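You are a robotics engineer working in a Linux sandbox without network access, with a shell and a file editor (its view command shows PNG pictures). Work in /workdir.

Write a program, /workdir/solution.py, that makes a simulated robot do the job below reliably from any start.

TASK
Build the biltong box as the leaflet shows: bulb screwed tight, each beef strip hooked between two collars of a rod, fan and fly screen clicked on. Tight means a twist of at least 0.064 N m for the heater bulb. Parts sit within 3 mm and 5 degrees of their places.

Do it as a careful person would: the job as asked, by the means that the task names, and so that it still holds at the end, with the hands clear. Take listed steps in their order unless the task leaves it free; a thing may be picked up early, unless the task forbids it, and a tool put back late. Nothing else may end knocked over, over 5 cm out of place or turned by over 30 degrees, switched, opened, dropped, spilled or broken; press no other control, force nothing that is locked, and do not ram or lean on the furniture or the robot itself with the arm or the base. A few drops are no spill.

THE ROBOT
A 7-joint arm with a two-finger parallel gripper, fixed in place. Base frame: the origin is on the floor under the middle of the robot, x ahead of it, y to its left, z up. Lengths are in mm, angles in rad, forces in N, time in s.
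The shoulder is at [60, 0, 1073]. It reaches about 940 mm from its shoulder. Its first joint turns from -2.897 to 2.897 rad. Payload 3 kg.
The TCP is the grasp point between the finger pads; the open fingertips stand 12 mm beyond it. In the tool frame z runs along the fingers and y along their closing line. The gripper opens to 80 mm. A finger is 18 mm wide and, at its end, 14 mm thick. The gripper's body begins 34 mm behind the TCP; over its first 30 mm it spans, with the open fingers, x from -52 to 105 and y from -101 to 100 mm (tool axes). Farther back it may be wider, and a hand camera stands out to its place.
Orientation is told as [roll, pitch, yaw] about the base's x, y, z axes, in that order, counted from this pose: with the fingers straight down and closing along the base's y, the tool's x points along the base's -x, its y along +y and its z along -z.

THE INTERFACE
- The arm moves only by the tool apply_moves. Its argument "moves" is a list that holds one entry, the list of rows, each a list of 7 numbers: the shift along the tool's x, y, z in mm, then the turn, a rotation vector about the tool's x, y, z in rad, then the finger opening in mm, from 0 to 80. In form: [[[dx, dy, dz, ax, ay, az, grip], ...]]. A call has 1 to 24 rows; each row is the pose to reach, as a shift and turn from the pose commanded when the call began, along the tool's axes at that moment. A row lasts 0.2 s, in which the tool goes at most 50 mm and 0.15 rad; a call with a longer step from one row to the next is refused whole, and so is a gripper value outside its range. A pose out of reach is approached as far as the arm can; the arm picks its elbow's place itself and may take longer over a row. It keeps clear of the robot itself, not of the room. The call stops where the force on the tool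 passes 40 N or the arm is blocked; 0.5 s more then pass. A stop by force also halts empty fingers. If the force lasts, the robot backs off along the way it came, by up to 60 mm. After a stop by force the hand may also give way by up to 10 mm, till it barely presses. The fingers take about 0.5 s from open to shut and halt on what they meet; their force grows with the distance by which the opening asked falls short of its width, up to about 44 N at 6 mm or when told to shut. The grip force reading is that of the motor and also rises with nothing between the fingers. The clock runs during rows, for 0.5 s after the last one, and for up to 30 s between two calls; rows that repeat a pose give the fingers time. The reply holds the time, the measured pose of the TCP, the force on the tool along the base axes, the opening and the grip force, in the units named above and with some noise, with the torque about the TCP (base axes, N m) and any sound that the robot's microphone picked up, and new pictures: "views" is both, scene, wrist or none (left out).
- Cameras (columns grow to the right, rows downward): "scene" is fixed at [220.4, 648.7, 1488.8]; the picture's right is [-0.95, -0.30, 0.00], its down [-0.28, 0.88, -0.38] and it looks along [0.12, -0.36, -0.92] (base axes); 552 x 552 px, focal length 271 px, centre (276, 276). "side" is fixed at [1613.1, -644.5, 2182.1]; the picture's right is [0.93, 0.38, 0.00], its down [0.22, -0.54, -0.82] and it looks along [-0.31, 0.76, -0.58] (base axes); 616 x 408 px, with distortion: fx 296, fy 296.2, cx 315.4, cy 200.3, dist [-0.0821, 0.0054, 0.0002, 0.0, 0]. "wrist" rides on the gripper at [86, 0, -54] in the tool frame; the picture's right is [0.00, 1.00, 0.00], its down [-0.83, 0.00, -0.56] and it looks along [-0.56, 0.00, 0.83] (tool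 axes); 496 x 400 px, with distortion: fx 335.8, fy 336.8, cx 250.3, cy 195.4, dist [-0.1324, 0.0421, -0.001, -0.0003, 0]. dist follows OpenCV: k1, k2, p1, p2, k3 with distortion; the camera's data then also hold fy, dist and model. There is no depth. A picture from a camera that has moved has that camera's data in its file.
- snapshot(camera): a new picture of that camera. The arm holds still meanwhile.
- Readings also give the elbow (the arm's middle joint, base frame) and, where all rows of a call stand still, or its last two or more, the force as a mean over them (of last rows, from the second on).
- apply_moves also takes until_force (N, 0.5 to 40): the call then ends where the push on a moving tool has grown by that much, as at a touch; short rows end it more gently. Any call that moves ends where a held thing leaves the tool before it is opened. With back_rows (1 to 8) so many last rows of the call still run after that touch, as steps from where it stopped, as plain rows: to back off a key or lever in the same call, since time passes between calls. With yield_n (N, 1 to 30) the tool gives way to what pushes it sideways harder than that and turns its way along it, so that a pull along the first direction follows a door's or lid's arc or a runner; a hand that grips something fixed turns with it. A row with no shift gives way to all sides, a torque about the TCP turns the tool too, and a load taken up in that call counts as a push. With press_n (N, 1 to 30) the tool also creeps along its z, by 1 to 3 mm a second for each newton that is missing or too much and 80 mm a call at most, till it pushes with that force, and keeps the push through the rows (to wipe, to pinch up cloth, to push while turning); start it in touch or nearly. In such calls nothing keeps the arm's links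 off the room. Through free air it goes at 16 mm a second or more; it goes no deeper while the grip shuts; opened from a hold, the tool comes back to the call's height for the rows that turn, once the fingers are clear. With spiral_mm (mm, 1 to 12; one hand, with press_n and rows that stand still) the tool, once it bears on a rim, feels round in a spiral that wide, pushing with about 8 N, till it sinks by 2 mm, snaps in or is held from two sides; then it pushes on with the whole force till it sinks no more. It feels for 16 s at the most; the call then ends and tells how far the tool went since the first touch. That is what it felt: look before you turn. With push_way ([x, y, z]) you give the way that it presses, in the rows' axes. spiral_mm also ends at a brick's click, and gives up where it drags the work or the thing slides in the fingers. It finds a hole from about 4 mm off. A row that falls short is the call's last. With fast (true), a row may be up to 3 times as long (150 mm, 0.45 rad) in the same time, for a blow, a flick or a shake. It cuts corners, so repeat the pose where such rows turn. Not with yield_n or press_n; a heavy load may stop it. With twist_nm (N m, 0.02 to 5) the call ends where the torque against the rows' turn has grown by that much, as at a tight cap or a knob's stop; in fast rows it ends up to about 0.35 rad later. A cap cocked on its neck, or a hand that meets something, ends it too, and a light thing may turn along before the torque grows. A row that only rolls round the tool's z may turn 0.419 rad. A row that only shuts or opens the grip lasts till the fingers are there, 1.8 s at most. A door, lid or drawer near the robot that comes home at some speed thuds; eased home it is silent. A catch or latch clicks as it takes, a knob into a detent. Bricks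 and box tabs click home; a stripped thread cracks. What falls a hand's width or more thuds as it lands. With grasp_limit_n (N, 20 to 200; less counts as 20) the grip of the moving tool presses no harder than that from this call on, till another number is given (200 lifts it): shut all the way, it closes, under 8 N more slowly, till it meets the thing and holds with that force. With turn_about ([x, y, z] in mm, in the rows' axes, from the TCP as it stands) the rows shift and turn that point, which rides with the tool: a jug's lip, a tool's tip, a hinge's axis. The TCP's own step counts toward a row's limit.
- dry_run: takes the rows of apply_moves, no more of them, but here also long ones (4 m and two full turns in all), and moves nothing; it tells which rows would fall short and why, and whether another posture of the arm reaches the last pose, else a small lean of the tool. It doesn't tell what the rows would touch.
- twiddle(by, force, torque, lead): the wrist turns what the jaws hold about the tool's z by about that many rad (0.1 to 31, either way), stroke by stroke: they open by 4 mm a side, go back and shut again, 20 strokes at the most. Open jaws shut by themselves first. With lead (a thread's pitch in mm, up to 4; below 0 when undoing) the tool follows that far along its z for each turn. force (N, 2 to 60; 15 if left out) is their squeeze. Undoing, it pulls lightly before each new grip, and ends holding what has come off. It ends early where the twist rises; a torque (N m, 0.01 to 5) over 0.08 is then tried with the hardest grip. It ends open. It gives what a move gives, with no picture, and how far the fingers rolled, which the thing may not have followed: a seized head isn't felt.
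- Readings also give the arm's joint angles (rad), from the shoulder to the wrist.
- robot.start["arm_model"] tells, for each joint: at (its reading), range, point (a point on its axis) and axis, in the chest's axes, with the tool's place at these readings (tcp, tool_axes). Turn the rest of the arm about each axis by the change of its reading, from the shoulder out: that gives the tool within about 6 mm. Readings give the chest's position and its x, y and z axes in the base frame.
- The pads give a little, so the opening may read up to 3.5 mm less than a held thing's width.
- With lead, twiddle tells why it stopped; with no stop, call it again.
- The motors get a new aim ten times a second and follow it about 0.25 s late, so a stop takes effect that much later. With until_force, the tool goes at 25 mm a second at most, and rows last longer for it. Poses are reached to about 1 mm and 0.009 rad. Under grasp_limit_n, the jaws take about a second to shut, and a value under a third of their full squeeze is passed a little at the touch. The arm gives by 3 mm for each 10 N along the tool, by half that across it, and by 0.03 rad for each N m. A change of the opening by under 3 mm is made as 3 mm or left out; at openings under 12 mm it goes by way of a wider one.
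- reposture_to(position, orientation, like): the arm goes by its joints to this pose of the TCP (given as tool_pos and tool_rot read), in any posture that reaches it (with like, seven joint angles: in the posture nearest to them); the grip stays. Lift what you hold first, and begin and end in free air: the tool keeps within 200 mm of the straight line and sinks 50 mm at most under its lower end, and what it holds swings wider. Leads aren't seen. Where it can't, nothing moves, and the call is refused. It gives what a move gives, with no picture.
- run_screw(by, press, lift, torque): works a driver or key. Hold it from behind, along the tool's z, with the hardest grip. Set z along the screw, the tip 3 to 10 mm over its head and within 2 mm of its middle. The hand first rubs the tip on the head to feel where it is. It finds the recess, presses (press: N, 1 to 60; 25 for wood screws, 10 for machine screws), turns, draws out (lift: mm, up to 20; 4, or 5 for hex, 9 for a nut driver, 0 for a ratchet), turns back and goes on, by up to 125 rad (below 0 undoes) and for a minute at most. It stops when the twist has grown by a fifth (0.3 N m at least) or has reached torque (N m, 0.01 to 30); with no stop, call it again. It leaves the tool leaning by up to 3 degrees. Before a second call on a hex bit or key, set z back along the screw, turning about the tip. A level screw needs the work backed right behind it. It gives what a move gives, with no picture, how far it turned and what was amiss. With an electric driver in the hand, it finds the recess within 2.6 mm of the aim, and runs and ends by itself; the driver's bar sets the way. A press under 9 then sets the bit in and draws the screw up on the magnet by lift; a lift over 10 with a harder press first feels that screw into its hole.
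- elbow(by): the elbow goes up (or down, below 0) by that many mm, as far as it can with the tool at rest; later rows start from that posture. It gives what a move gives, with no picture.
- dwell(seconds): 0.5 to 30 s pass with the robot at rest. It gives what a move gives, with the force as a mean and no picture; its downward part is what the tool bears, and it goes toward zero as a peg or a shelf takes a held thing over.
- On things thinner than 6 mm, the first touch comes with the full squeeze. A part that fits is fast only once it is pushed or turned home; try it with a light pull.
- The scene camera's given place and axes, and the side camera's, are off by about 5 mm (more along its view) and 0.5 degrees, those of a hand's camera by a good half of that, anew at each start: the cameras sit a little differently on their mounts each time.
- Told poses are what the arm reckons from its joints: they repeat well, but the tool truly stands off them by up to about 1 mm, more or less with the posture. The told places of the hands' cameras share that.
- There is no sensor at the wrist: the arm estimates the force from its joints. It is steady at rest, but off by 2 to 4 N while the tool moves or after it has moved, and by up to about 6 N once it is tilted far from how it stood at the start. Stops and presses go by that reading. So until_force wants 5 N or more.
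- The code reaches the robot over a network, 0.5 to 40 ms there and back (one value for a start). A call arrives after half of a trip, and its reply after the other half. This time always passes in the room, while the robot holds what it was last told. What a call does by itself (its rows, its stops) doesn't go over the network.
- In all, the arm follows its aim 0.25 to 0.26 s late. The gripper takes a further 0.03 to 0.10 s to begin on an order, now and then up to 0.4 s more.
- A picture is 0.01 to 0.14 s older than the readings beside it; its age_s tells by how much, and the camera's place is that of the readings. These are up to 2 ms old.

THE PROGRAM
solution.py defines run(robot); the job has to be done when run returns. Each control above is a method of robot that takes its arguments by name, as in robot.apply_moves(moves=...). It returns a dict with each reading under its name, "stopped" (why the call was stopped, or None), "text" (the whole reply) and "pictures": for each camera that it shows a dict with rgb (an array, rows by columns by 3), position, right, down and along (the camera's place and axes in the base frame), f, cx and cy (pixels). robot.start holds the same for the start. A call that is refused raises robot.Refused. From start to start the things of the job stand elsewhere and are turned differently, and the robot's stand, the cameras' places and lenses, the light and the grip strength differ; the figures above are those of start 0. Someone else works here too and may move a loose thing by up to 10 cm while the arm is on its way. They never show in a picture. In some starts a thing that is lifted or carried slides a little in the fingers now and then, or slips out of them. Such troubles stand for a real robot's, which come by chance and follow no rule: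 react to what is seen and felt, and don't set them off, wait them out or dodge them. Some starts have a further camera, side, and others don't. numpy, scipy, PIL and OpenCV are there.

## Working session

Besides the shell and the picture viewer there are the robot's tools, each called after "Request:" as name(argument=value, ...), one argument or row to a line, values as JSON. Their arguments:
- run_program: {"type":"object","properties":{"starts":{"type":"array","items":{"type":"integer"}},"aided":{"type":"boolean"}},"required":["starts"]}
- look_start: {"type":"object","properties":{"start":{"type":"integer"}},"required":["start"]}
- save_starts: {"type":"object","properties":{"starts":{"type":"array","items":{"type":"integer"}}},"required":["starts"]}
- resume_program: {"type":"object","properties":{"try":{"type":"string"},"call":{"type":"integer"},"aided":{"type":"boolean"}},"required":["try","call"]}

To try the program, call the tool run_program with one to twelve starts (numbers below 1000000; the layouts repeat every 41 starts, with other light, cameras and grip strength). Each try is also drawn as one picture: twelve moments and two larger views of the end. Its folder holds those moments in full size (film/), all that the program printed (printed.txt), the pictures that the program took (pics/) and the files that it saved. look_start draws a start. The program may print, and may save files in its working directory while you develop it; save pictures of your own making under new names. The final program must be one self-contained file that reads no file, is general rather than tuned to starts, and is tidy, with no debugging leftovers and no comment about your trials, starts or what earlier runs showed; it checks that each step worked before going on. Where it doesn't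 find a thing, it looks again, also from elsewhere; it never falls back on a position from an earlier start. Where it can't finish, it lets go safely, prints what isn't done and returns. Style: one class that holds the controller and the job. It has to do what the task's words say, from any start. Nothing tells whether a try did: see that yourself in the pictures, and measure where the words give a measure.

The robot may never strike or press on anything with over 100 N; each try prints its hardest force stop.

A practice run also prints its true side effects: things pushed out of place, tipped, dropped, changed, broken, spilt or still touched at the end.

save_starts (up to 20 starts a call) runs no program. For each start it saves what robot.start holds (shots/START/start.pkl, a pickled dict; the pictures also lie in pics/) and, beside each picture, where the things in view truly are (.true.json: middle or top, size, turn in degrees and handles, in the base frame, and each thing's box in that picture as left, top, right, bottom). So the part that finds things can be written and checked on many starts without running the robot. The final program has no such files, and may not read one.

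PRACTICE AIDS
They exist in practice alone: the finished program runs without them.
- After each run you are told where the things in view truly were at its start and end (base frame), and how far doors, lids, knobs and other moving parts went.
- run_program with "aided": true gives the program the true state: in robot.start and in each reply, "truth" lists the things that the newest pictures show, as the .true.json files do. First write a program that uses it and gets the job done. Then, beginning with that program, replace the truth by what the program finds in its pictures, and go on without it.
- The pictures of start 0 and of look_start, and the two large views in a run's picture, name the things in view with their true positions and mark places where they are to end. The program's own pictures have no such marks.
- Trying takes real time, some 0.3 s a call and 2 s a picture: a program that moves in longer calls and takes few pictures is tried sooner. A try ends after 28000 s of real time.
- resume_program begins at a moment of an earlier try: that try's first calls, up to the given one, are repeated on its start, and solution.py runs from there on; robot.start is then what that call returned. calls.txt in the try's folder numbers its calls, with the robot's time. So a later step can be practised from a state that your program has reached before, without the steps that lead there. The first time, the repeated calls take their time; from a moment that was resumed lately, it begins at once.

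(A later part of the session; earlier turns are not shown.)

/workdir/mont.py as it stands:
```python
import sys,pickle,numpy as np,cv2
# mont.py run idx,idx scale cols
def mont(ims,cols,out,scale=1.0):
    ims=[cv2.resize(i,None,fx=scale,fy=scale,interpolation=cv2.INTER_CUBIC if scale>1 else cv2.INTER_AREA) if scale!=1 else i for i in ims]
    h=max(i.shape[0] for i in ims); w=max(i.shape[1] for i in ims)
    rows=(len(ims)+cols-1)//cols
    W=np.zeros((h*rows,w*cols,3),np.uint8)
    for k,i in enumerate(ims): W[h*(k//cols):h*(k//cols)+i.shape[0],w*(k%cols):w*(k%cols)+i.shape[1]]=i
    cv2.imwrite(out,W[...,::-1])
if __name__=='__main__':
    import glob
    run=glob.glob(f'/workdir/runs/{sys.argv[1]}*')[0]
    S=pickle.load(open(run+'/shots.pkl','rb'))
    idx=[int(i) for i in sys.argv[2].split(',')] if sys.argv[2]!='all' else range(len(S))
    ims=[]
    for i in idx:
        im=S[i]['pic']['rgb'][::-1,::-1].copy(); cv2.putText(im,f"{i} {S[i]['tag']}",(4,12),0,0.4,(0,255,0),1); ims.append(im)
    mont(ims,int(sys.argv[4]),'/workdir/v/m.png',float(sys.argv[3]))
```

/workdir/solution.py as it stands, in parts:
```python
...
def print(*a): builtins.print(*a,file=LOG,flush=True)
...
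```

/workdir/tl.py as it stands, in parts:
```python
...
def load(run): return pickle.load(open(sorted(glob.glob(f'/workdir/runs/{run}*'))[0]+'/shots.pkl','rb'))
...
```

View /workdir/v/m.png

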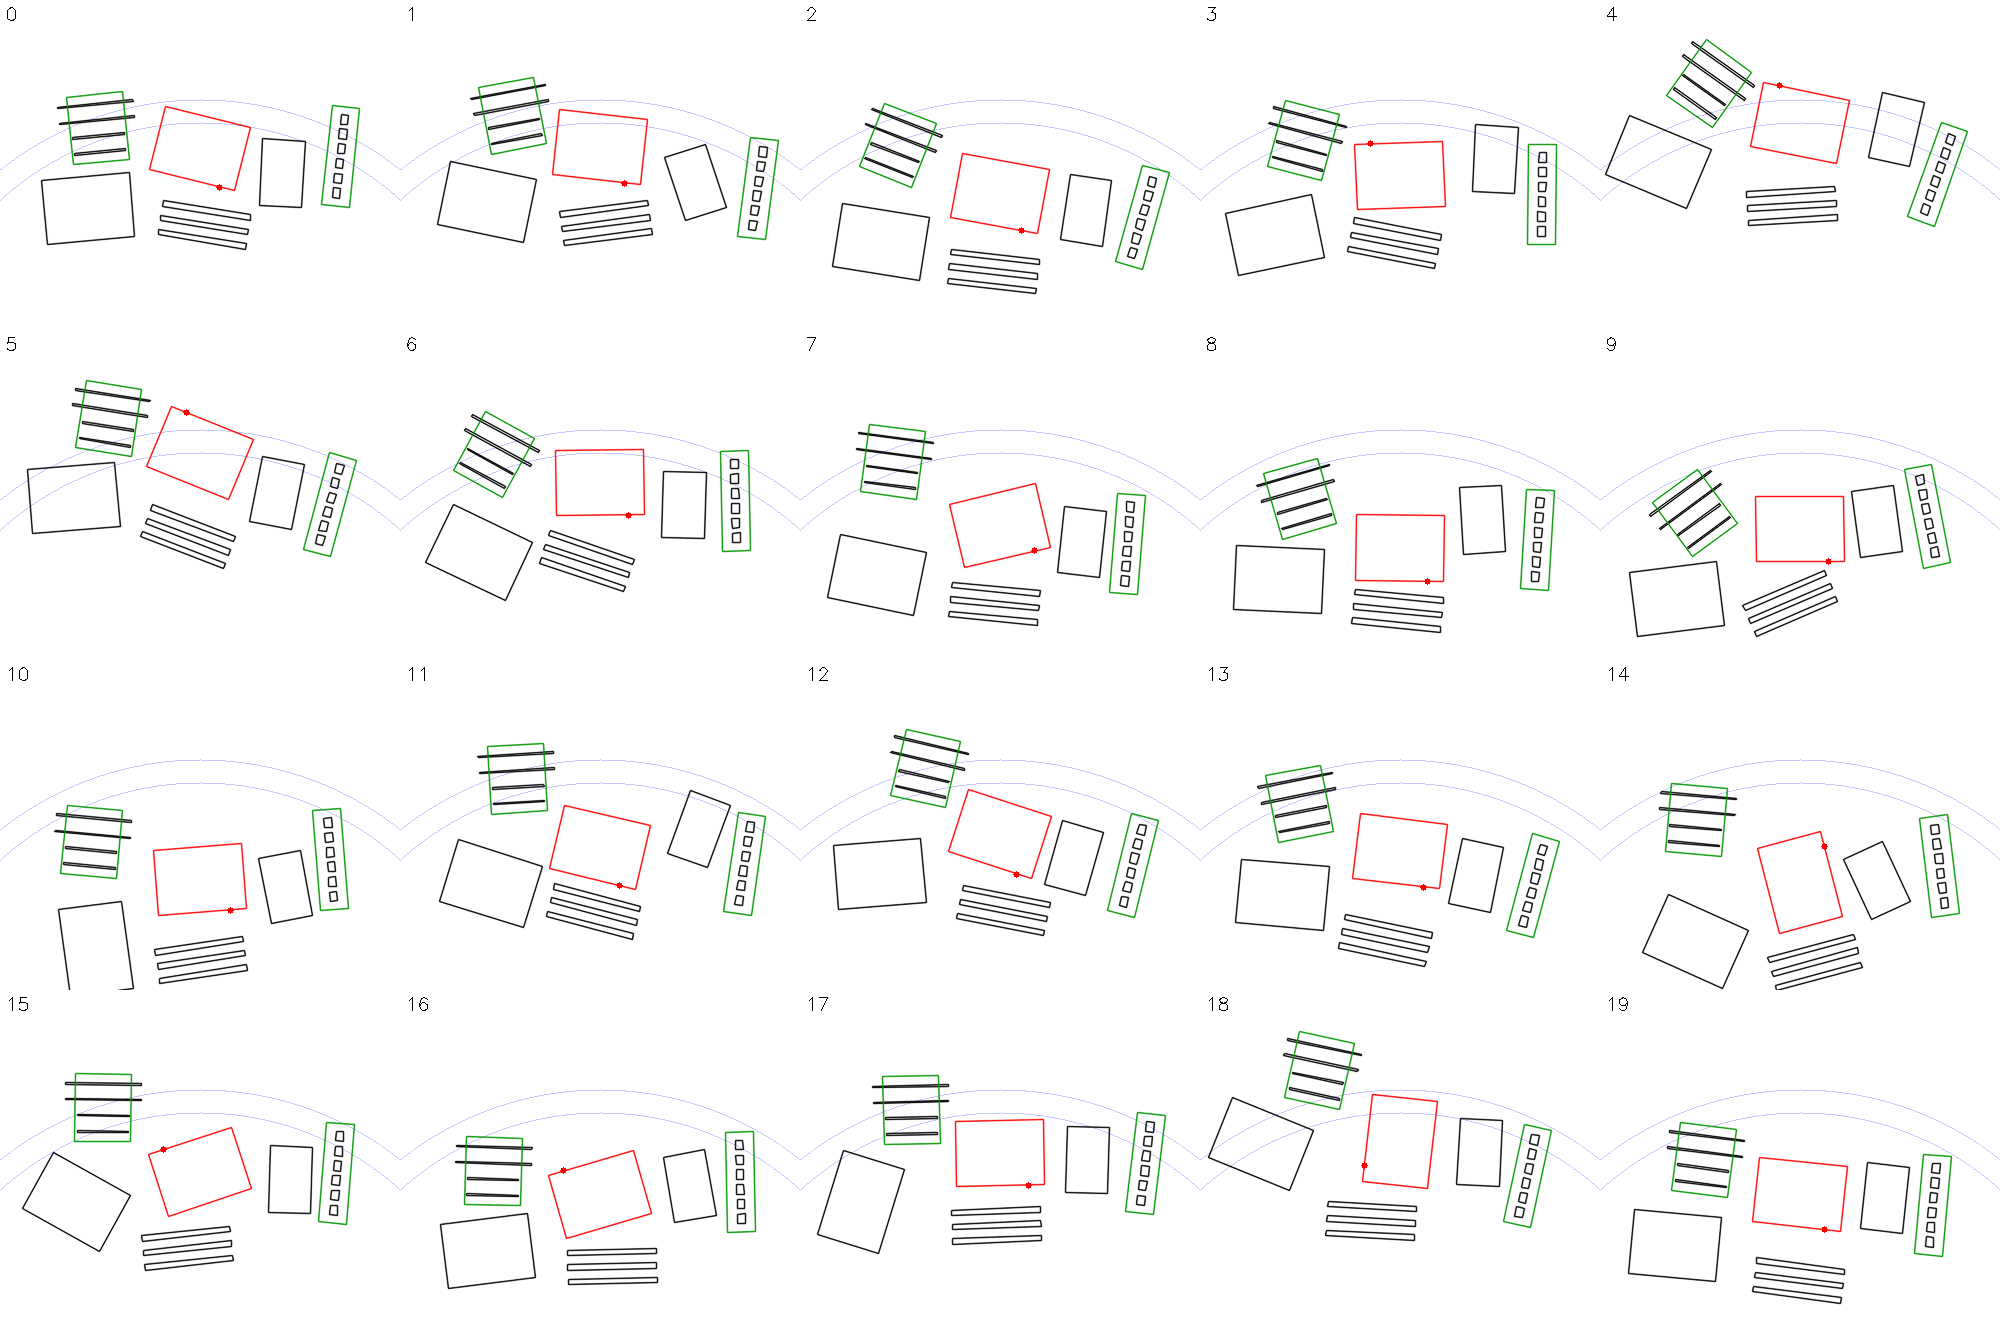

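```bash
mkdir -p /workdir/src; cd /workdir; cat > src/00_head.py <<'E'
"""Builds the biltong box as its leaflet shows.

Every thing is found by matching a model of its edges to pictures of the wrist camera, which is
calibrated on the box frame first. Lengths are in mm, angles in rad; poses are 4 x 4 matrices.
"""
import itertools

import cv2
import numpy as np
from scipy.spatial.transform import Rotation

X, Y, Z = np.eye(3)
DEG = np.pi / 180
FINGERS_DOWN = np.diag([-1.0, 1.0, -1.0])

# The hand camera in the tool frame; the rows are the picture's right, down and along.
CAMERA_AT = np.array([86.5, 0.0, -54.0])
CAMERA_AXES = np.array([[0.0, 1.0, 0.0], [-0.8271, 0.0, -0.5621], [-0.5621, 0.0, 0.8271]])

# The arm: TCP to the wrist along the tool and across it, and the longest stretch from the shoulder.
WRIST_BACK, WRIST_ASIDE, STRETCH = 207.0, 88.0, 714.0

# Weights of red, green and blue in which a thing stands out from what lies round it.
BRIGHT, WHITE, TEAL, SLATE = (0.3, 0.6, 0.1), (0.0, 0.3, 0.7), (-1.0, 0.7, 0.3), (-0.5, 0.0, 1.5)

E
cat > src/10_geom.py <<'E'

class Trouble(Exception):
    """A step did not work out."""


def unit(v):
    return v / np.maximum(np.linalg.norm(v, axis=-1, keepdims=True), 1e-9)


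def wrap(angle, period=2 * np.pi):
    return (angle + period / 2) % period - period / 2


def pose(at=(0, 0, 0), turn=(0, 0, 0)):
    """The pose with this place and this rotation vector or matrix."""
    result = np.eye(4)
    result[:3, :3] = turn if np.ndim(turn) == 2 else cv2.Rodrigues(np.array(turn, float))[0]
    result[:3, 3] = at
    return result


def shift(x=0.0, y=0.0, z=0.0):
    return pose((x, y, z))


def spin(axis, angle, about=(0, 0, 0)):
    """A turn about the line through a point."""
    return pose(about) @ pose(turn=np.multiply(axis, angle)) @ pose(np.negative(about))


def hand(at, yaw=0.0):
    """The tool pose with the fingers straight down; the camera looks along yaw."""
    return pose(at, Z * yaw) @ pose(turn=FINGERS_DOWN)


def inverse(p):
    return np.linalg.inv(p)


def carry(p, points):
    return np.asarray(points, float) @ p[:3, :3].T + p[:3, 3]


def rotvec(p):
    return Rotation.from_matrix(p[:3, :3]).as_rotvec()


def yaw_of(p):
    return np.arctan2(p[1, 0], p[0, 0])


def between(a, b, share):
    step = inverse(a) @ b
    return a @ pose(step[:3, 3] * share, rotvec(step) * share)


def edge(a, b, out, face, sign=0, step=5.0, radius=0.0):
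    """Samples of a straight edge, each as place, outward direction, face normal, radius and sign.

    The sign is 1 where the face is brighter than what lies beyond the edge, -1 where it is darker.
    """
    a, b = np.array(a, float), np.array(b, float)
    count = max(2, int(round(np.linalg.norm(b - a) / step)))
    places = a + np.outer((np.arange(count) + 0.5) / count, b - a)
    return np.c_[places, np.tile(np.r_[out, face, radius, sign], (count, 1))]


def outline(centre, u, v, sign=0, step=5.0):
    """The edges of a rectangle with the half sides u and v, facing along u x v."""
    centre, u, v = np.array([centre, u, v], float)
    face = unit(np.cross(u, v))
    return np.vstack([edge(centre + a - b, centre + a + b, unit(a), face, sign, step)
                      for a, b in ((u, v), (-u, v), (v, u), (-v, u))])


def ring(centre, radius, sign=0, hole=False, step=2.5):
    """The outer edge of a level disc, or the edge of a hole in it."""
    count = max(10, int(2 * np.pi * radius / step))
    angles = np.arange(count) * 2 * np.pi / count
    out = np.c_[np.cos(angles), np.sin(angles), np.zeros(count)]
    return np.c_[np.add(centre, radius * out), -out if hole else out,
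                 np.tile(np.r_[Z, 0.0, sign], (count, 1))]


def barrel(a, b, radius, sign=0, step=3.0):
    """The two outlines that a cylinder shows from wherever it is seen."""
    axis = unit(np.subtract(b, a))
    return np.vstack([edge(a, b, axis, 0 * Z, sign, step, side * radius) for side in (1, -1)])


def mirrored(samples, axes=(0, 1)):
    for axis in axes:
        image = samples.copy()
        image[:, [axis, axis + 3, axis + 6]] *= -1
        samples = np.vstack([samples, image])
    return samples


def model(*edges, colour=BRIGHT, period=np.pi, solids=()):
    """A thing's edges, the turn after which it looks the same, and boxes that hide edges."""
    return dict(edges=np.vstack(edges), colour=np.array(colour, np.float32), period=period,
                solids=np.array(solids, float).reshape(-1, 2, 3))

E
cat > src/30_arm.py <<'E'

class BiltongBox:
    """The controller and the job."""

    def __init__(self, robot):
        self.robot = robot
        self.reply = robot.start
        self.grip = 80.0
        self.aim = self.tool
        arm, chest = robot.start["arm_model"], np.array(robot.start["chest position"])
        self.joint_zero, self.joint_range = np.array(arm["at"]), np.array(arm["range"])
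        self.joint_points, self.joint_axes = arm["point"] + chest, unit(np.array(arm["axis"]))
        self.tool_zero = pose(arm["tcp"] + chest, np.transpose(arm["tool_axes"]))
        self.shoulder = self.joint_points[1]
        self.table = 740.0
        self.camera_fix = np.zeros(6)
        self.place = {}
        self.setup()

    # ------------------------------------------------------------------ the arm

    @property
    def tool(self):
        turn = Rotation.from_euler("xyz", self.reply["tool_rot"]).as_matrix()
        return pose(self.reply["tool_pos"], turn @ FINGERS_DOWN)

    @property
    def force(self):
        return np.array(self.reply["contact_force"])

    def azimuth(self, point):
        return np.arctan2(*(point[:3] - self.shoulder)[1::-1])

    def stretch(self, tools):
        """How far the wrist is from the shoulder at these tool poses."""
        tools = np.asarray(tools)
        along = tools[..., :3, 2]
        wrist = tools[..., :3, 3] - WRIST_BACK * along - self.shoulder
        height = np.sum(wrist * along, axis=-1)
        return np.hypot(height, np.sqrt(np.sum(wrist ** 2, axis=-1) - height ** 2) - WRIST_ASIDE)

    def twist(self, tool):
        """The hand's turn from the arm's plane, and its lean as a rotation vector."""
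        axis = np.cross(-Z, tool[:3, 2])
        lean = unit(axis) * np.arctan2(np.linalg.norm(axis), -tool[2, 2])
        upright = pose(turn=-lean) @ tool @ pose(turn=FINGERS_DOWN)
        return wrap(yaw_of(upright) - self.azimuth(tool[:3, 3]) - 45 * DEG) + 45 * DEG, lean

    def joints_for(self, tool):
        """Joint angles that reach a pose with the elbow up, or None."""
        q = np.array([self.azimuth(tool[:3, 3]), 0.3, 0.0, 1.6, 0.0, 1.2, -self.twist(tool)[0]])
        low, high = self.joint_range[:, 0] + 0.12, self.joint_range[:, 1] - 0.12
        low[3] = 0.55
        for _ in range(60):
            chain, points, axes = np.eye(4), [], []
            for point, axis, angle in zip(self.joint_points, self.joint_axes, q - self.joint_zero):
                points.append(carry(chain, point))
                axes.append(chain[:3, :3] @ axis)
                chain = chain @ spin(axis, angle, point)
            now = chain @ self.tool_zero
            miss = np.r_[tool[:3, 3] - now[:3, 3], 200 * rotvec(tool @ inverse(now))]
            if np.linalg.norm(miss) < 0.5:
                return q
            slope = np.c_[np.cross(axes, now[:3, 3] - points), 200 * np.array(axes)].T
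            change = slope.T @ np.linalg.solve(slope @ slope.T + 50 * np.eye(6), miss)
            q = np.clip(q + change * min(1.0, 0.3 / np.abs(change).max()), low, high)
        return None

    def reaches(self, *tools):
        return all(self.stretch(t) <= STRETCH and self.joints_for(t) is not None for t in tools)

    def rows(self, tools, **options):
        """Runs through these poses, one a row. False if the arm stopped before the last."""
        for first in range(0, len(tools), 20):
            batch = tools[first:first + 20]
            steps = [inverse(self.aim) @ tool for tool in batch]
            rows = [[*map(float, np.r_[s[:3, 3], rotvec(s)]), float(self.grip)] for s in steps]
            self.reply = self.robot.apply_moves(moves=[rows], **options)
            self.aim = batch[-1]
            self.note_reply()
            miss = inverse(self.tool) @ self.aim
            give = 2.5 + 0.4 * np.linalg.norm(self.force)
            if self.reply["stopped"] or np.linalg.norm(miss[:3, 3]) > give or np.linalg.norm(rotvec(miss)) > 0.1:
                self.aim = self.tool
                return False
        return True

    def line(self, start, end, step=45.0, turn=0.13):
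        way = inverse(start) @ end
        count = int(max(np.linalg.norm(way[:3, 3]) / step, np.linalg.norm(rotvec(way)) / turn)) + 1
        return [between(start, end, (i + 1) / count) for i in range(count)]

    def move(self, *tools, step=45.0, turn=0.13, **options):
        """Goes in straight lines through these poses."""
        path = [self.aim]
        for tool in tools:
            path += self.line(path[-1], tool, step, turn)
        return self.rows(path[1:], **options)

    def go(self, *tools, **options):
        if not self.move(*tools, **options):
            raise Trouble(f"the arm was held up: {self.reply['stopped'] or 'it fell short'}")

    def jaws(self, opening, **options):
        """Opens or shuts the fingers and tells the opening reached."""
        self.grip = opening
        self.rows([self.aim] * 2, **options)
        return self.reply["opening"]

    def arc(self, start, end):
        """Poses from one to the other round the robot's stand, the hand turning as its joint allows."""
        ends = []
        for tool in (start, end):
            twist, lean = self.twist(tool)
            ends.append(np.r_[np.linalg.norm(tool[:2, 3] - self.shoulder[:2]), self.azimuth(tool[:3, 3]),
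                              tool[2, 3], twist, lean])
        way = ends[1] - ends[0]
        length = np.linalg.norm([way[0], way[1] * max(ends[0][0], ends[1][0]), way[2]])
        count = int(max(length / 45, (abs(way[1] + way[3]) + np.linalg.norm(way[4:])) / 0.13)) + 1
        path = []
        for share in (np.arange(count) + 1) / count:
            radius, azimuth, height, twist, *lean = ends[0] + way * share
            at = [*(self.shoulder[:2] + radius * np.array([np.cos(azimuth), np.sin(azimuth)])), height]
            path.append(pose(at, lean) @ hand(0 * Z, azimuth + twist))
        return path

    def within_reach(self, tool):
        """The pose, drawn toward the robot as far as the arm needs."""
        inward = unit((self.shoulder - tool[:3, 3]) * [1, 1, 0])
        for _ in range(200):
            if self.stretch(tool) <= STRETCH:
                break
            tool = pose(2 * inward) @ tool
        return tool

    def raised(self, tool, height):
        return self.within_reach(shift(z=max(0.0, self.table + height - tool[2, 3])) @ tool)

    def travel(self, tool, height=290.0):
        """Rises to a height over the table that clears everything, crosses over and comes down."""
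        up, over = self.raised(self.aim, height), self.raised(tool, height)
        path = self.line(self.aim, up) + self.arc(up, over) + self.line(over, tool)
        if not self.rows([self.within_reach(p) for p in path[:-1]] + [tool]):
            raise Trouble(f"the arm was held up on its way: {self.reply['stopped'] or 'it fell short'}")

E
cat > src/40_eye.py <<'E'
    # ------------------------------------------------------------------ the camera

    def picture(self):
        """Takes a picture with the hand camera."""
        self.rows([self.aim] * 2)
        shot = self.robot.snapshot(camera="wrist")["pictures"]["wrist"]
        return self.view_of(shot, self.reply["opening"])

    def view_of(self, shot, opening):
        left, _, right = np.linalg.svd(np.array([shot["right"], shot["down"], shot["along"]]).T)
        view = dict(rgb=shot["rgb"].astype(np.float32), told=pose(shot["position"], left @ right),
                    focal=np.array([shot["f"], shot.get("fy", shot["f"])]),
                    centre=np.array([shot["cx"], shot["cy"]]), dist=np.array(shot.get("dist", np.zeros(5))))
        view["tool"] = view["told"] @ inverse(pose(CAMERA_AT, CAMERA_AXES.T))
        view["free"] = np.ones(view["rgb"].shape[:2], np.uint8)
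        for side in (1, -1):
            corners = [(x, side * (opening / 2 + y), z) for x in (-13, 13)
                       for y, z in ((-3, 15), (17, 15), (-3, -16), (34, -16))]
            self.blind(view, carry(view["tool"], corners))
        return view

    def blind(self, view, corners):
        """Marks what a convex body with these corners hides in a picture."""
        pixels = self.project(view, corners, np.zeros(6), everywhere=True)
        cv2.fillConvexPoly(view["free"], cv2.convexHull(np.clip(pixels, -3000, 3000).astype(np.int32)), 0)

    def eye(self, view, fix=None):
        fix = self.camera_fix if fix is None else fix
        return view["told"] @ pose(fix[:3], fix[3:] / 300)

    def project(self, view, points, fix=None, everywhere=False):
        """The pixels of these points; those far outside the picture come out as NaN."""
        local = carry(inverse(self.eye(view, fix)), points)
        flat = local[..., :2] / np.maximum(local[..., 2:], 1.0)
        square = np.sum(flat ** 2, axis=-1, keepdims=True)
        if not everywhere:
            flat = np.where(square < 1.4, flat, np.nan)
        k1, k2, p1, p2 = view["dist"][:4]
        square = np.minimum(square, 1.4)
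        x, y = flat[..., :1], flat[..., 1:]
        skew = np.concatenate([2 * p1 * x * y + p2 * (square + 2 * x * x),
                               2 * p2 * x * y + p1 * (square + 2 * y * y)], axis=-1)
        return (flat * (1 + k1 * square + k2 * square ** 2) + skew) * view["focal"] + view["centre"]

    def sample(self, image, pixels, mode=cv2.INTER_LINEAR):
        grid = np.nan_to_num(pixels, nan=-9.0).astype(np.float32)
        flat = grid if grid.ndim == 3 else grid.reshape(1, -1, 2)
        values = cv2.remap(image, flat, None, mode, borderMode=cv2.BORDER_CONSTANT, borderValue=0)
        return values.reshape(grid.shape[:-1] + image.shape[2:])

    def viewpoint(self, target, distance, heading, slope, lowest=0.0):
        """A reachable tool pose from which the camera looks at a point, down by about that slope."""
        level = np.array([np.cos(heading), np.sin(heading), 0.0])
        at = target - distance * (np.cos(slope) * level - np.sin(slope) * Z)
        radial = unit((target - self.shoulder) * [1, 1, 0])
        sense = -1.0 if np.linalg.norm(target[:2] - self.shoulder[:2]) > 480 else 1.0
        for _ in range(40):
            along = unit(target - at)
            down = unit(np.cross(along, np.cross(Z, level)))
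            tool = pose(at, np.c_[np.cross(down, along), down, along]) @ inverse(pose(CAMERA_AT, CAMERA_AXES.T))
            if tool[2, 3] < self.table + lowest:
                at = at + 10 * Z
            elif self.reaches(tool):
                return tool
            else:
                at = at + 12 * sense * radial
        return None

    def look(self, target, distance, heading, slope=60 * DEG, lowest=280.0):
        """A list with one picture of a point, or an empty one if no such view can be reached."""
        tool = self.viewpoint(np.array(target, float), distance, heading, slope, lowest)
        if tool is None:
            return []
        self.travel(tool)
        return [self.picture()]

    # ------------------------------------------------------------------ matching models to pictures

    def visible_edges(self, shape, where, view):
        """The model's samples that a picture shows: places and outward steps in its frame, and signs."""
        edges = shape["edges"]
        eye = carry(inverse(where), self.eye(view)[:3, 3])
        points, out, faces, radius, signs = edges[:, :3], edges[:, 3:6], edges[:, 6:9], edges[:, 9:10], edges[:, 10]
        sight = unit(eye - points)
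        aside = unit(np.cross(out, sight))
        along = np.where(radius != 0, out, np.cross(faces, out))
        out = np.where(radius != 0, aside * np.sign(radius), out)
        points = points + aside * radius
        seen = (radius[:, 0] != 0) | (np.sum(faces * sight, axis=1) > 0.08)
        seen &= np.abs(np.sum(along * sight, axis=1)) < 0.97
        with np.errstate(divide="ignore", invalid="ignore"):
            for low, high in shape["solids"]:
                near, far = (low + 0.3 - points) / sight, (high - 0.3 - points) / sight
                enter, leave = np.minimum(near, far).max(axis=1), np.maximum(near, far).min(axis=1)
                seen &= ~((enter < leave) & (leave > 0))
        pixels = self.project(view, carry(where, points))
        size = np.array(view["free"].shape[::-1])
        seen &= np.all((pixels > 4) & (pixels < size - 5), axis=1)
        seen &= self.sample(view["free"], pixels, cv2.INTER_NEAREST) > 0
        return points[seen], out[seen], along[seen], signs[seen]

    def match_edges(self, shape, where, view, reach):
        """For each visible sample the nearest clear edge in the picture, within reach pixels."""
        points, out, along, signs = self.visible_edges(shape, where, view)
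        if len(points) == 0:
            return None
        pixels, ahead, beyond = (self.project(view, carry(where, points + d)) for d in (0, 0.1 * along, 0.1 * out))
        tangent = unit(ahead - pixels)
        normal = tangent[:, ::-1] * [1, -1]
        normal *= np.sign(np.sum(normal * (beyond - pixels), axis=1, keepdims=True))
        offsets = np.arange(-np.ceil(reach) - 1.5, np.ceil(reach) + 1.6, 0.5)
        line = pixels[:, None] + offsets[:, None] * normal[:, None]
        profile = sum(self.sample(view["rgb"], line + s * tangent[:, None], cv2.INTER_CUBIC) for s in (-1, 0, 1)) / 3
        level = (profile[:, :-3] + profile[:, 3:]).mean(axis=2) / 2
        drop = (profile[:, :-3] + profile[:, 1:-2] - profile[:, 2:-1] - profile[:, 3:]) / 2
        offsets = offsets[:-3] + 0.75
        strength = np.where(signs[:, None] == 0, np.sqrt(np.mean(drop ** 2, axis=2)),
                            signs[:, None] * (drop @ shape["colour"]))
        before, peak, after = strength[:, :-2], strength[:, 1:-1], strength[:, 2:]
        contrast = peak / (level[:, 1:-1] + 40)
        worth = np.where((peak >= before) & (peak > after) & (contrast > 0.045), np.sqrt(np.abs(contrast)), 0)
        worth = worth * np.exp(-0.5 * (offsets[1:-1] / reach) ** 2)
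        rows, best = np.arange(len(points)), worth.argmax(axis=1)
        before, peak, after = before[rows, best], peak[rows, best], after[rows, best]
        offset = offsets[1:-1][best] + 0.25 * (before - after) / np.minimum(before - 2 * peak + after, -1e-6)
        weight = np.where(worth[rows, best] > 0, np.minimum(contrast[rows, best] / 0.2, 1.0), 0.0)
        offset = np.where(weight > 0, offset, 0.0)
        return dict(view=view, points=points, normal=normal, weight=weight,
                    goal=np.sum(pixels * normal, axis=1) + offset)

    def fit(self, shape, where, views, free=(30, 30, 0.5, 0, 0, 0.5), reach=6.0, calibrate=False):
        """Moves a model onto its edges in the pictures.

        free tells how far it may be expected to shift along and turn about its own axes.
        Returns its pose and the share of its visible edges that were found.
        """
        spread = np.r_[free, np.array([2.0, 2.0, 3.0, 2.0, 2.0, 2.0]) * calibrate]
        active = np.flatnonzero(spread)
        state = np.zeros(12)

        def misses(s, matches):
            p, fix = where @ pose(s[:3], s[3:6]), self.camera_fix + s[6:]
            return np.nan_to_num(np.concatenate([
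                np.sum(self.project(m["view"], carry(p, m["points"]), fix) * m["normal"], axis=1) - m["goal"]
                for m in matches]), nan=99.0)

        for width in np.r_[np.geomspace(reach, 1.5, 5), 1.5]:
            now = where @ pose(state[:3], state[3:6])
            matches = [m for m in (self.match_edges(shape, now, view, width) for view in views) if m]
            if not matches:
                return where, 0.0
            trust = np.concatenate([m["weight"] for m in matches])
            for _ in range(2):
                miss = misses(state, matches)
                slope = np.array([(misses(state + 1e-3 * spread * np.eye(12)[i], matches) - miss) / 1e-3
                                  for i in active]).T
                weight = trust / (1 + (miss / (0.35 * width)) ** 2) ** 2
                prior = np.r_[state[:6], self.camera_fix][active] / spread[active]
                state[active] -= spread[active] * np.linalg.solve(
                    slope.T * weight @ slope + np.eye(len(active)), slope.T @ (weight * miss) + prior)
                self.camera_fix = self.camera_fix + state[6:]
                state[6:] = 0
        found = (np.abs(misses(state, matches)) < 0.9) & (trust > 0)
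        return where @ pose(state[:3], state[3:6]), found.sum() / max(len(found), 0.2 * len(shape["edges"]))

    def candidates(self, shape, views, centre, radius, yaw=None, count=4, cell=2.5):
        """The poses on the table round a point at which the model's level edges match best."""
        edges = shape["edges"]
        edges = edges[(edges[:, 8] > 0.9) & (edges[:, 10] != 0)]
        border = int(np.abs(np.hypot(edges[:, 0], edges[:, 1])).max() / cell) + 2
        size = 2 * int(radius / cell) + 1
        axis = (np.arange(size + 2 * border) - size // 2 - border) * cell
        floor = np.stack(np.meshgrid(axis + centre[0], axis + centre[1], [self.table]), axis=-1)[:, :, 0]
        layers = []
        for height in np.unique(edges[:, 2]):
            field, cover = np.zeros(floor.shape[:2] + (2,), np.float32), np.zeros(floor.shape[:2], np.float32)
            for view in views:
                pixels = self.project(view, floor + height * Z)
                seen = cv2.erode(self.sample(view["free"], pixels, cv2.INTER_NEAREST), np.ones((5, 5), np.uint8))
                flat = cv2.GaussianBlur(self.sample(view["rgb"] @ shape["colour"], pixels), (0, 0), 0.6)
                rise = np.dstack([cv2.Sobel(flat, cv2.CV_32F, 1, 0), cv2.Sobel(flat, cv2.CV_32F, 0, 1)])
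                field += rise * (seen / (np.linalg.norm(rise, axis=2) + 60))[..., None]
                cover += seen
            field = cv2.GaussianBlur(field / (cover + 0.3)[..., None], (0, 0), 0.7)
            layer = edges[edges[:, 2] == height]
            layers.append((field[..., 0].copy(), field[..., 1].copy(), layer[::len(edges) // 150 + 1]))
        pitch = 1.5 / border
        if shape["period"] == 0:
            yaws = [0.0]
        elif yaw is None:
            yaws = np.arange(0, shape["period"], pitch)
        else:
            yaws = yaw + np.arange(-0.3, 0.3, pitch)
        best, best_yaw = np.full((size, size), -np.inf, np.float32), np.zeros((size, size))
        for angle in yaws:
            turn, score = pose(turn=Z * angle), np.zeros((size, size), np.float32)
            for rise_x, rise_y, layer in layers:
                cells = np.round(carry(turn, layer[:, :3])[:, :2] / cell).astype(int) + border
                for (i, j), (u, v, _) in zip(cells, -layer[:, 10:] * carry(turn, layer[:, 3:6])):
                    score = cv2.scaleAdd(rise_x[j:j + size, i:i + size], u, score)
                    score = cv2.scaleAdd(rise_y[j:j + size, i:i + size], v, score)
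            best_yaw[score > best] = angle
            best = np.maximum(best, score)
        found = []
        for _ in range(count):
            j, i = np.unravel_index(best.argmax(), best.shape)
            found.append(pose(floor[j + border, i + border], Z * best_yaw[j, i]))
            cv2.circle(best, (int(i), int(j)), 5, -1e9, -1)
        return found

E
cat > dev.py <<'E'

import pickle as _pk, time as _time
_LOG=open('log.txt','w')
def log(*a):
    print(*a,file=_LOG,flush=True)
np.set_printoptions(precision=2,suppress=True,linewidth=170)
def fmt(p): return f"{p[:3,3].round(2)} yaw {np.degrees(yaw_of(p)):.2f} z {p[:3,2].round(4).tolist()}"
class Dev(BiltongBox):
    shots=[]; tag=''
    def view_of(self,shot,opening):
        v=super().view_of(shot,opening); self.shots.append(dict(tag=self.tag,pic=shot,opening=opening,fix=self.camera_fix.copy(),place=dict(self.place))); return v
    def save(self): _pk.dump(self.shots,open('shots.pkl','wb'))
E
cat > build.sh <<'E'
#!/bin/bash
# build.sh [experiment.py]
cd /workdir
if [ -z "$1" ]; then cat src/*.py > solution.py; else cat src/*.py dev.py "$1" > solution.py; fi
cat src/*.py > lib.py
python3 -m py_compile solution.py
E
chmod +x build.sh
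cat > src/90_tmp.py <<'E'
    def setup(self): pass
    def note_reply(self): pass
E
cat > exp.py <<'E'
def run(robot):
    b=Dev(robot)
    F=[t for t in robot.start['truth'] if 'frame' in t['name']][0]
    az0=b.azimuth(b.tool[:3,3]); c=np.array(F['centre']); az=b.azimuth(c); r=np.linalg.norm((c-b.shoulder)[:2])
    log('az0',az0/DEG,az/DEG)
    def polar(a,r,z): return np.array([b.shoulder[0]+r*np.cos(a),r*np.sin(a),z])
    try:
        b.tag='sweep'
        for a in (0,35,-35): b.look(polar(az0+a*DEG,600,740),660,az0+a*DEG,68*DEG); log(b.reply['joint angles'])
        b.tag='cal'
        for h,d,s in ((0,400,50),(0,360,80),(85,360,72),(170,380,75),(-80,360,72),(-40,380,55)):
            v=b.look(c,d,az+h*DEG,s*DEG); log(len(v),b.reply['joint angles'],b.reply['tool_pos'])
        b.tag='survey'
        for a,dr in ((-32,-20),(-18,-110),(0,-130),(30,-40),(20,120)):
            v=b.look(polar(az+a*DEG,r+dr,780),470,az+a*DEG,66*DEG); log(len(v),b.reply['joint angles'],b.reply['tool_pos'])
    except Trouble as e: print('TROUBLE',e,b.reply['text'][:300])
    b.save()
E
./build.sh exp.py
```

```text
(no output)
```

Request:
run_program(
  starts=[1,4,10,14,18,3],
  aided=true,
)

```text
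start 1: the program ran to its end; ended at 7 s after 4 calls; force stops 0; side effects: none; picture: runs/008_start1/film.png
truly, at the start (base frame, mm): biltong box frame middle [475.0, 541.0, 852.0], turned -44.0 degrees; drip plate middle [611.0, 326.0, 749.0], turned -109.0 degrees; notched end panel middle [322.0, 684.0, 852.0], turned -27.0 degrees; notched end panel middle [340.0, 719.0, 852.0], turned -27.0 degrees; clear front panel middle [359.0, 755.0, 852.0], turned -27.0 degrees; white back panel middle [377.0, 790.0, 852.0], turned -27.0 degrees; hanging rod middle [354.0, 350.0, 758.0], turned -30.0 degrees; hanging rod middle [372.0, 381.0, 758.0], turned -30.0 degrees; hanging rod middle [389.0, 413.0, 758.0], turned -30.0 degrees; hooked beef strip middle [659.0, 154.0, 828.0], turned 45.0 degrees; hooked beef strip middle [686.0, 180.0, 828.0], turned 45.0 degrees; hooked beef strip middle [712.0, 206.0, 828.0], turned 45.0 degrees; hooked beef strip middle [738.0, 232.0, 828.0], turned 45.0 degrees; hooked beef strip middle [764.0, 258.0, 828.0], turned 45.0 degrees; hooked beef strip middle [791.0, 284.0, 828.0], turned 45.0 degrees; biltong box lid middle [168.0, 604.0, 754.0], turned -49.0 degrees
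truly, at the end (base frame, mm): biltong box frame middle [475.0, 541.0, 852.0], turned -44.0 degrees; drip plate middle [611.0, 326.0, 749.0], turned -109.0 degrees; notched end panel middle [322.0, 684.0, 852.0], turned -27.0 degrees; notched end panel middle [340.0, 719.0, 852.0], turned -27.0 degrees; clear front panel middle [359.0, 755.0, 852.0], turned -27.0 degrees; white back panel middle [377.0, 790.0, 852.0], turned -27.0 degrees; hanging rod middle [354.0, 350.0, 758.0], turned -30.0 degrees; hanging rod middle [372.0, 381.0, 758.0], turned -30.0 degrees; hanging rod middle [389.0, 413.0, 758.0], turned -30.0 degrees; hooked beef strip middle [659.0, 154.0, 828.0], turned 45.0 degrees; hooked beef strip middle [686.0, 180.0, 828.0], turned 45.0 degrees; hooked beef strip middle [712.0, 206.0, 828.0], turned 45.0 degrees; hooked beef strip middle [738.0, 232.0, 828.0], turned 45.0 degrees; hooked beef strip middle [764.0, 258.0, 828.0], turned 45.0 degrees; hooked beef strip middle [791.0, 284.0, 828.0], turned 45.0 degrees; biltong box lid middle [168.0, 604.0, 754.0], turned -49.0 degrees
TROUBLE the arm was held up on its way: it fell short time_s: 7.5
tool_pos: [-47.7, 412.4, 1280.6]
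tool_rot: [-0.004, 0.206, 1.826]
contact_force: [0.4, -0.5, 1.2]
ft_torque: [0.17, 0.05, 0.07]
opening: 80.0
finger_force: 0.0
joint angles: [2.602, -0.319, -0.627, 1.763, -0.155, 1.841, 0.168]
elbow: [115.2, 23.0, 1394.0]
out of reach, approached as far

start 4: the program ran to its end; ended at 7 s after 4 calls; force stops 0; side effects: none; picture: runs/008_start4/film.png
truly, at the start (base frame, mm): biltong box frame middle [447.0, 633.0, 852.0], turned 137.0 degrees; drip plate middle [644.0, 493.0, 749.0], turned 46.0 degrees; notched end panel middle [249.0, 812.0, 852.0], turned -67.0 degrees; notched end panel middle [286.0, 828.0, 852.0], turned -67.0 degrees; clear front panel middle [323.0, 843.0, 852.0], turned -67.0 degrees; white back panel middle [359.0, 859.0, 852.0], turned -67.0 degrees; hanging rod middle [305.0, 435.0, 758.0], turned -28.0 degrees; hanging rod middle [322.0, 467.0, 758.0], turned -28.0 degrees; hanging rod middle [338.0, 499.0, 758.0], turned -28.0 degrees; hooked beef strip middle [602.0, 286.0, 828.0], turned 39.0 degrees; hooked beef strip middle [631.0, 309.0, 828.0], turned 39.0 degrees; hooked beef strip middle [660.0, 332.0, 828.0], turned 39.0 degrees; hooked beef strip middle [689.0, 356.0, 828.0], turned 39.0 degrees; hooked beef strip middle [718.0, 379.0, 828.0], turned 39.0 degrees; hooked beef strip middle [746.0, 402.0, 828.0], turned 39.0 degrees; biltong box lid middle [94.0, 735.0, 754.0], turned -54.0 degrees
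truly, at the end (base frame, mm): biltong box frame middle [447.0, 633.0, 852.0], turned 137.0 degrees; drip plate middle [644.0, 493.0, 749.0], turned 46.0 degrees; notched end panel middle [249.0, 812.0, 852.0], turned -67.0 degrees; notched end panel middle [286.0, 828.0, 852.0], turned -67.0 degrees; clear front panel middle [323.0, 843.0, 852.0], turned -67.0 degrees; white back panel middle [359.0, 859.0, 852.0], turned -67.0 degrees; hanging rod middle [305.0, 435.0, 758.0], turned -28.0 degrees; hanging rod middle [322.0, 467.0, 758.0], turned -28.0 degrees; hanging rod middle [338.0, 499.0, 758.0], turned -28.0 degrees; hooked beef strip middle [602.0, 286.0, 828.0], turned 39.0 degrees; hooked beef strip middle [631.0, 309.0, 828.0], turned 39.0 degrees; hooked beef strip middle [660.0, 332.0, 828.0], turned 39.0 degrees; hooked beef strip middle [689.0, 356.0, 828.0], turned 39.0 degrees; hooked beef strip middle [718.0, 379.0, 828.0], turned 39.0 degrees; hooked beef strip middle [746.0, 402.0, 828.0], turned 39.0 degrees; biltong box lid middle [94.0, 735.0, 754.0], turned -54.0 degrees
TROUBLE the arm was held up on its way: it fell short time_s: 7.1
tool_pos: [-56.7, 409.3, 1280.9]
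tool_rot: [0.0, 0.208, 1.846]
contact_force: [-0.4, 0.8, -1.1]
ft_torque: [-0.1, -0.11, 0.03]
opening: 80.0
finger_force: 0.1
joint angles: [2.388, -0.278, -0.445, 1.765, -0.096, 1.836, 0.108]
elbow: [94.9, 14.9, 1397.2]
out of reach, approached as far as

start 10: the program ran to its end; ended at 57 s after 43 calls; force stops 0; side effects: none; picture: runs/008_start10/film.png
truly, at the start (base frame, mm): biltong box frame middle [370.0, -393.0, 852.0], turned -137.0 degrees; drip plate middle [190.0, -511.0, 749.0], turned -41.0 degrees; notched end panel middle [608.0, -249.0, 852.0], turned -147.0 degrees; notched end panel middle [630.0, -283.0, 852.0], turned -147.0 degrees; clear front panel middle [651.0, -316.0, 852.0], turned -147.0 degrees; white back panel middle [673.0, -350.0, 852.0], turned -147.0 degrees; hanging rod middle [217.0, -213.0, 758.0], turned -133.0 degrees; hanging rod middle [243.0, -238.0, 758.0], turned -133.0 degrees; hanging rod middle [270.0, -262.0, 758.0], turned -133.0 degrees; hooked beef strip middle [82.0, -567.0, 828.0], turned -47.0 degrees; hooked beef strip middle [107.0, -594.0, 828.0], turned -47.0 degrees; hooked beef strip middle [132.0, -622.0, 828.0], turned -47.0 degrees; hooked beef strip middle [157.0, -649.0, 828.0], turned -47.0 degrees; hooked beef strip middle [182.0, -676.0, 828.0], turned -47.0 degrees; hooked beef strip middle [207.0, -703.0, 828.0], turned -47.0 degrees; biltong box lid middle [467.0, -96.0, 754.0], turned 136.0 degrees
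truly, at the end (base frame, mm): biltong box frame middle [370.0, -393.0, 852.0], turned -137.0 degrees; drip plate middle [190.0, -511.0, 749.0], turned -41.0 degrees; notched end panel middle [608.0, -249.0, 852.0], turned -147.0 degrees; notched end panel middle [630.0, -283.0, 852.0], turned -147.0 degrees; clear front panel middle [651.0, -316.0, 852.0], turned -147.0 degrees; white back panel middle [673.0, -350.0, 852.0], turned -147.0 degrees; hanging rod middle [217.0, -213.0, 758.0], turned -133.0 degrees; hanging rod middle [243.0, -238.0, 758.0], turned -133.0 degrees; hanging rod middle [270.0, -262.0, 758.0], turned -133.0 degrees; hooked beef strip middle [82.0, -567.0, 828.0], turned -47.0 degrees; hooked beef strip middle [107.0, -594.0, 828.0], turned -47.0 degrees; hooked beef strip middle [132.0, -622.0, 828.0], turned -47.0 degrees; hooked beef strip middle [157.0, -649.0, 828.0], turned -47.0 degrees; hooked beef strip middle [182.0, -676.0, 828.0], turned -47.0 degrees; hooked beef strip middle [207.0, -703.0, 828.0], turned -47.0 degrees; biltong box lid middle [467.0, -96.0, 754.0], turned 136.0 degrees

start 14: the program ran to its end; ended at 60 s after 43 calls; force stops 0; side effects: none; picture: runs/008_start14/film.png
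truly, at the start (base frame, mm): biltong box frame middle [552.0, -44.0, 852.0], turned 10.0 degrees; drip plate middle [539.0, -236.0, 749.0], turned 20.0 degrees; notched end panel middle [672.0, 211.0, 852.0], turned -100.0 degrees; notched end panel middle [711.0, 204.0, 852.0], turned -100.0 degrees; clear front panel middle [751.0, 196.0, 852.0], turned -100.0 degrees; white back panel middle [790.0, 189.0, 852.0], turned -100.0 degrees; hanging rod middle [314.0, -70.0, 758.0], turned -80.0 degrees; hanging rod middle [350.0, -64.0, 758.0], turned -80.0 degrees; hanging rod middle [385.0, -58.0, 758.0], turned -80.0 degrees; hooked beef strip middle [469.0, -399.0, 828.0], turned 2.0 degrees; hooked beef strip middle [506.0, -397.0, 828.0], turned 2.0 degrees; hooked beef strip middle [543.0, -396.0, 828.0], turned 2.0 degrees; hooked beef strip middle [580.0, -395.0, 828.0], turned 2.0 degrees; hooked beef strip middle [617.0, -393.0, 828.0], turned 2.0 degrees; hooked beef strip middle [654.0, -392.0, 828.0], turned 2.0 degrees; biltong box lid middle [428.0, 229.0, 754.0], turned -119.0 degrees
truly, at the end (base frame, mm): biltong box frame middle [552.0, -44.0, 852.0], turned 10.0 degrees; drip plate middle [539.0, -236.0, 749.0], turned 20.0 degrees; notched end panel middle [672.0, 211.0, 852.0], turned -100.0 degrees; notched end panel middle [711.0, 204.0, 852.0], turned -100.0 degrees; clear front panel middle [751.0, 196.0, 852.0], turned -100.0 degrees; white back panel middle [790.0, 189.0, 852.0], turned -100.0 degrees; hanging rod middle [314.0, -70.0, 758.0], turned -80.0 degrees; hanging rod middle [350.0, -64.0, 758.0], turned -80.0 degrees; hanging rod middle [385.0, -58.0, 758.0], turned -80.0 degrees; hooked beef strip middle [469.0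, -399.0, 828.0], turned 2.0 degrees; hooked beef strip middle [506.0, -397.0, 828.0], turned 2.0 degrees; hooked beef strip middle [543.0, -396.0, 828.0], turned 2.0 degrees; hooked beef strip middle [580.0, -395.0, 828.0], turned 2.0 degrees; hooked beef strip middle [617.0, -393.0, 828.0], turned 2.0 degrees; hooked beef strip middle [654.0, -392.0, 828.0], turned 2.0 degrees; biltong box lid middle [428.0, 229.0, 754.0], turned -119.0 degrees

start 18: the program ran to its end; ended at 8 s after 4 calls; force stops 0; side effects: none; picture: runs/008_start18/film.png
truly, at the start (base frame, mm): biltong box frame middle [434.0, 557.0, 852.0], turned -130.0 degrees; drip plate middle [584.0, 423.0, 749.0], turned -127.0 degrees; notched end panel middle [323.0, 775.0, 852.0], turned -46.0 degrees; notched end panel middle [352.0, 803.0, 852.0], turned -46.0 degrees; clear front panel middle [380.0, 831.0, 852.0], turned -46.0 degrees; white back panel middle [409.0, 858.0, 852.0], turned -46.0 degrees; hanging rod middle [242.0, 404.0, 758.0], turned -37.0 degrees; hanging rod middle [264.0, 432.0, 758.0], turned -37.0 degrees; hanging rod middle [286.0, 461.0, 758.0], turned -37.0 degrees; hooked beef strip middle [584.0, 244.0, 828.0], turned 44.0 degrees; hooked beef strip middle [611.0, 269.0, 828.0], turned 44.0 degrees; hooked beef strip middle [637.0, 295.0, 828.0], turned 44.0 degrees; hooked beef strip middle [664.0, 321.0, 828.0], turned 44.0 degrees; hooked beef strip middle [690.0, 347.0, 828.0], turned 44.0 degrees; hooked beef strip middle [716.0, 373.0, 828.0], turned 44.0 degrees; biltong box lid middle [142.0, 746.0, 754.0], turned -56.0 degrees
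truly, at the end (base frame, mm): biltong box frame middle [434.0, 557.0, 852.0], turned -130.0 degrees; drip plate middle [584.0, 423.0, 749.0], turned -127.0 degrees; notched end panel middle [323.0, 775.0, 852.0], turned -46.0 degrees; notched end panel middle [352.0, 803.0, 852.0], turned -46.0 degrees; clear front panel middle [380.0, 831.0, 852.0], turned -46.0 degrees; white back panel middle [409.0, 858.0, 852.0], turned -46.0 degrees; hanging rod middle [242.0, 404.0, 758.0], turned -37.0 degrees; hanging rod middle [264.0, 432.0, 758.0], turned -37.0 degrees; hanging rod middle [286.0, 461.0, 758.0], turned -37.0 degrees; hooked beef strip middle [584.0, 244.0, 828.0], turned 44.0 degrees; hooked beef strip middle [611.0, 269.0, 828.0], turned 44.0 degrees; hooked beef strip middle [637.0, 295.0, 828.0], turned 44.0 degrees; hooked beef strip middle [664.0, 321.0, 828.0], turned 44.0 degrees; hooked beef strip middle [690.0, 347.0, 828.0], turned 44.0 degrees; hooked beef strip middle [716.0, 373.0, 828.0], turned 44.0 degrees; biltong box lid middle [142.0, 746.0, 754.0], turned -56.0 degrees
TROUBLE the arm was held up on its way: it fell short time_s: 8.4
tool_pos: [-56.4, 409.4, 1280.9]
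tool_rot: [0.0, 0.211, 1.848]
contact_force: [0.5, 0.8, -0.5]
ft_torque: [0.06, 0.12, 0.01]
opening: 80.0
finger_force: 0.1
joint angles: [2.346, -0.272, -0.412, 1.763, -0.087, 1.838, 0.096]
elbow: [92.1, 14.0, 1398.1]
out of reach, approached as far as t

start 3: the program ran to its end; ended at 55 s after 43 calls; force stops 0; side effects: none; picture: runs/008_start3/film.png
truly, at the start (base frame, mm): biltong box frame middle [470.0, 454.0, 852.0], turned 140.0 degrees; drip plate middle [674.0, 324.0, 749.0], turned 45.0 degrees; notched end panel middle [299.0, 647.0, 852.0], turned -57.0 degrees; notched end panel middle [333.0, 669.0, 852.0], turned -57.0 degrees; clear front panel middle [366.0, 691.0, 852.0], turned -57.0 degrees; white back panel middle [400.0, 713.0, 852.0], turned -57.0 degrees; hanging rod middle [317.0, 315.0, 758.0], turned -53.0 degrees; hanging rod middle [346.0, 337.0, 758.0], turned -53.0 degrees; hanging rod middle [375.0, 359.0, 758.0], turned -53.0 degrees; hooked beef strip middle [638.0, 113.0, 828.0], turned 47.0 degrees; hooked beef strip middle [663.0, 140.0, 828.0], turned 47.0 degrees; hooked beef strip middle [689.0, 167.0, 828.0], turned 47.0 degrees; hooked beef strip middle [714.0, 194.0, 828.0], turned 47.0 degrees; hooked beef strip middle [740.0, 221.0, 828.0], turned 47.0 degrees; hooked beef strip middle [765.0, 248.0, 828.0], turned 47.0 degrees; biltong box lid middle [137.0, 552.0, 754.0], turned 150.0 degrees
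truly, at the end (base frame, mm): biltong box frame middle [470.0, 454.0, 852.0], turned 140.0 degrees; drip plate middle [674.0, 324.0, 749.0], turned 45.0 degrees; notched end panel middle [299.0, 647.0, 852.0], turned -57.0 degrees; notched end panel middle [333.0, 669.0, 852.0], turned -57.0 degrees; clear front panel middle [366.0, 691.0, 852.0], turned -57.0 degrees; white back panel middle [400.0, 713.0, 852.0], turned -57.0 degrees; hanging rod middle [317.0, 315.0, 758.0], turned -53.0 degrees; hanging rod middle [346.0, 337.0, 758.0], turned -53.0 degrees; hanging rod middle [375.0, 359.0, 758.0], turned -53.0 degrees; hooked beef strip middle [638.0, 113.0, 828.0], turned 47.0 degrees; hooked beef strip middle [663.0, 140.0, 828.0], turned 47.0 degrees; hooked beef strip middle [689.0, 167.0, 828.0], turned 47.0 degrees; hooked beef strip middle [714.0, 194.0, 828.0], turned 47.0 degrees; hooked beef strip middle [740.0, 221.0, 828.0], turned 47.0 degrees; hooked beef strip middle [765.0, 248.0, 828.0], turned 47.0 degrees; biltong box lid middle [137.0, 552.0, 754.0], turned 150.0 degrees
```

```bash
cd /workdir; python3 - <<'E'
import pickle,glob
from tl import *
for s in range(20):
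    st=pickle.load(open(f'shots/{s}/start.pkl','rb')); print(s,st['pictures']['scene']['position'],st['tool_pos'],end=' | ')
E
ls runs/008_start1/film; python3 - <<'E'
from tl import *
ims=[cv2.imread(sorted(glob.glob(f'/workdir/runs/008_start{s}/film/*'))[-1])[...,::-1] for s in (1,4,18)]
print(ims[0].shape); mont(ims,3,'/workdir/v/m.png')
E
```

```text
0 [ 220.4  648.7 1488.8] [99.4, 427.6, 1049.2] | 1 [ 220.4  648.3 1329. ] [88.1, 546.4, 1025.3] | 2 [ 220.3  648.6 1486.3] [401.1, 216.3, 1115.0] | 3 [ 399.7  648.6 1328.8] [370.6, 150.1, 1102.3] | 4 [ 399.4  499.3 1488.7] [133.4, 395.1, 1022.9] | 5 [ 221.8 -498.2 1489.6] [362.0, 427.0, 1056.3] | 6 [ 399.9  649.3 1326.1] [285.5, 481.2, 1116.1] | 7 [ 221.   648.8 1488.9] [401.2, 86.7, 1101.4] | 8 [ 399.9  648.3 1486.5] [486.5, -78.0, 1113.4] | 9 [ 399.9 -647.4 1329.7] [386.1, 403.6, 1043.3] | 10 [ 399.4 -499.5 1326.1] [150.1, -386.0, 1101.9] | 11 [  52.1  649.7 1489.2] [398.8, 275.3, 1119.5] | 12 [ 219.7  648.9 1326.2] [151.2, 489.2, 1097.3] | 13 [ 221.8  498.1 1329.7] [425.3, -133.6, 1105.9] | 14 [ 399.6 -647.4 1489.7] [239.3, -319.2, 1083.3] | 15 [ 221.5  499.9 1328.9] [428.5, 139.2, 1023.4] | 16 [ 400.   499.8 1328.5] [435.3, 216.1, 1035.1] | 17 [ 400.7 -496.8 1328.2] [342.1, 443.1, 1103.0] | 18 [  51.   500.8 1488.8] [-28.6, 500.1, 1047.8] | 19 [  52.9  497.8 1326.8] [449.1, -228.7, 1108.6] | 00_0s.png
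01_0s.png
02_0s.png
03_7s.png
04_7s.png
05_7s.png
06_7s.png
07_7s.png
08_7s.png
09_7s.png
10_7s.png
11_7s.png
(400, 640, 3)
```

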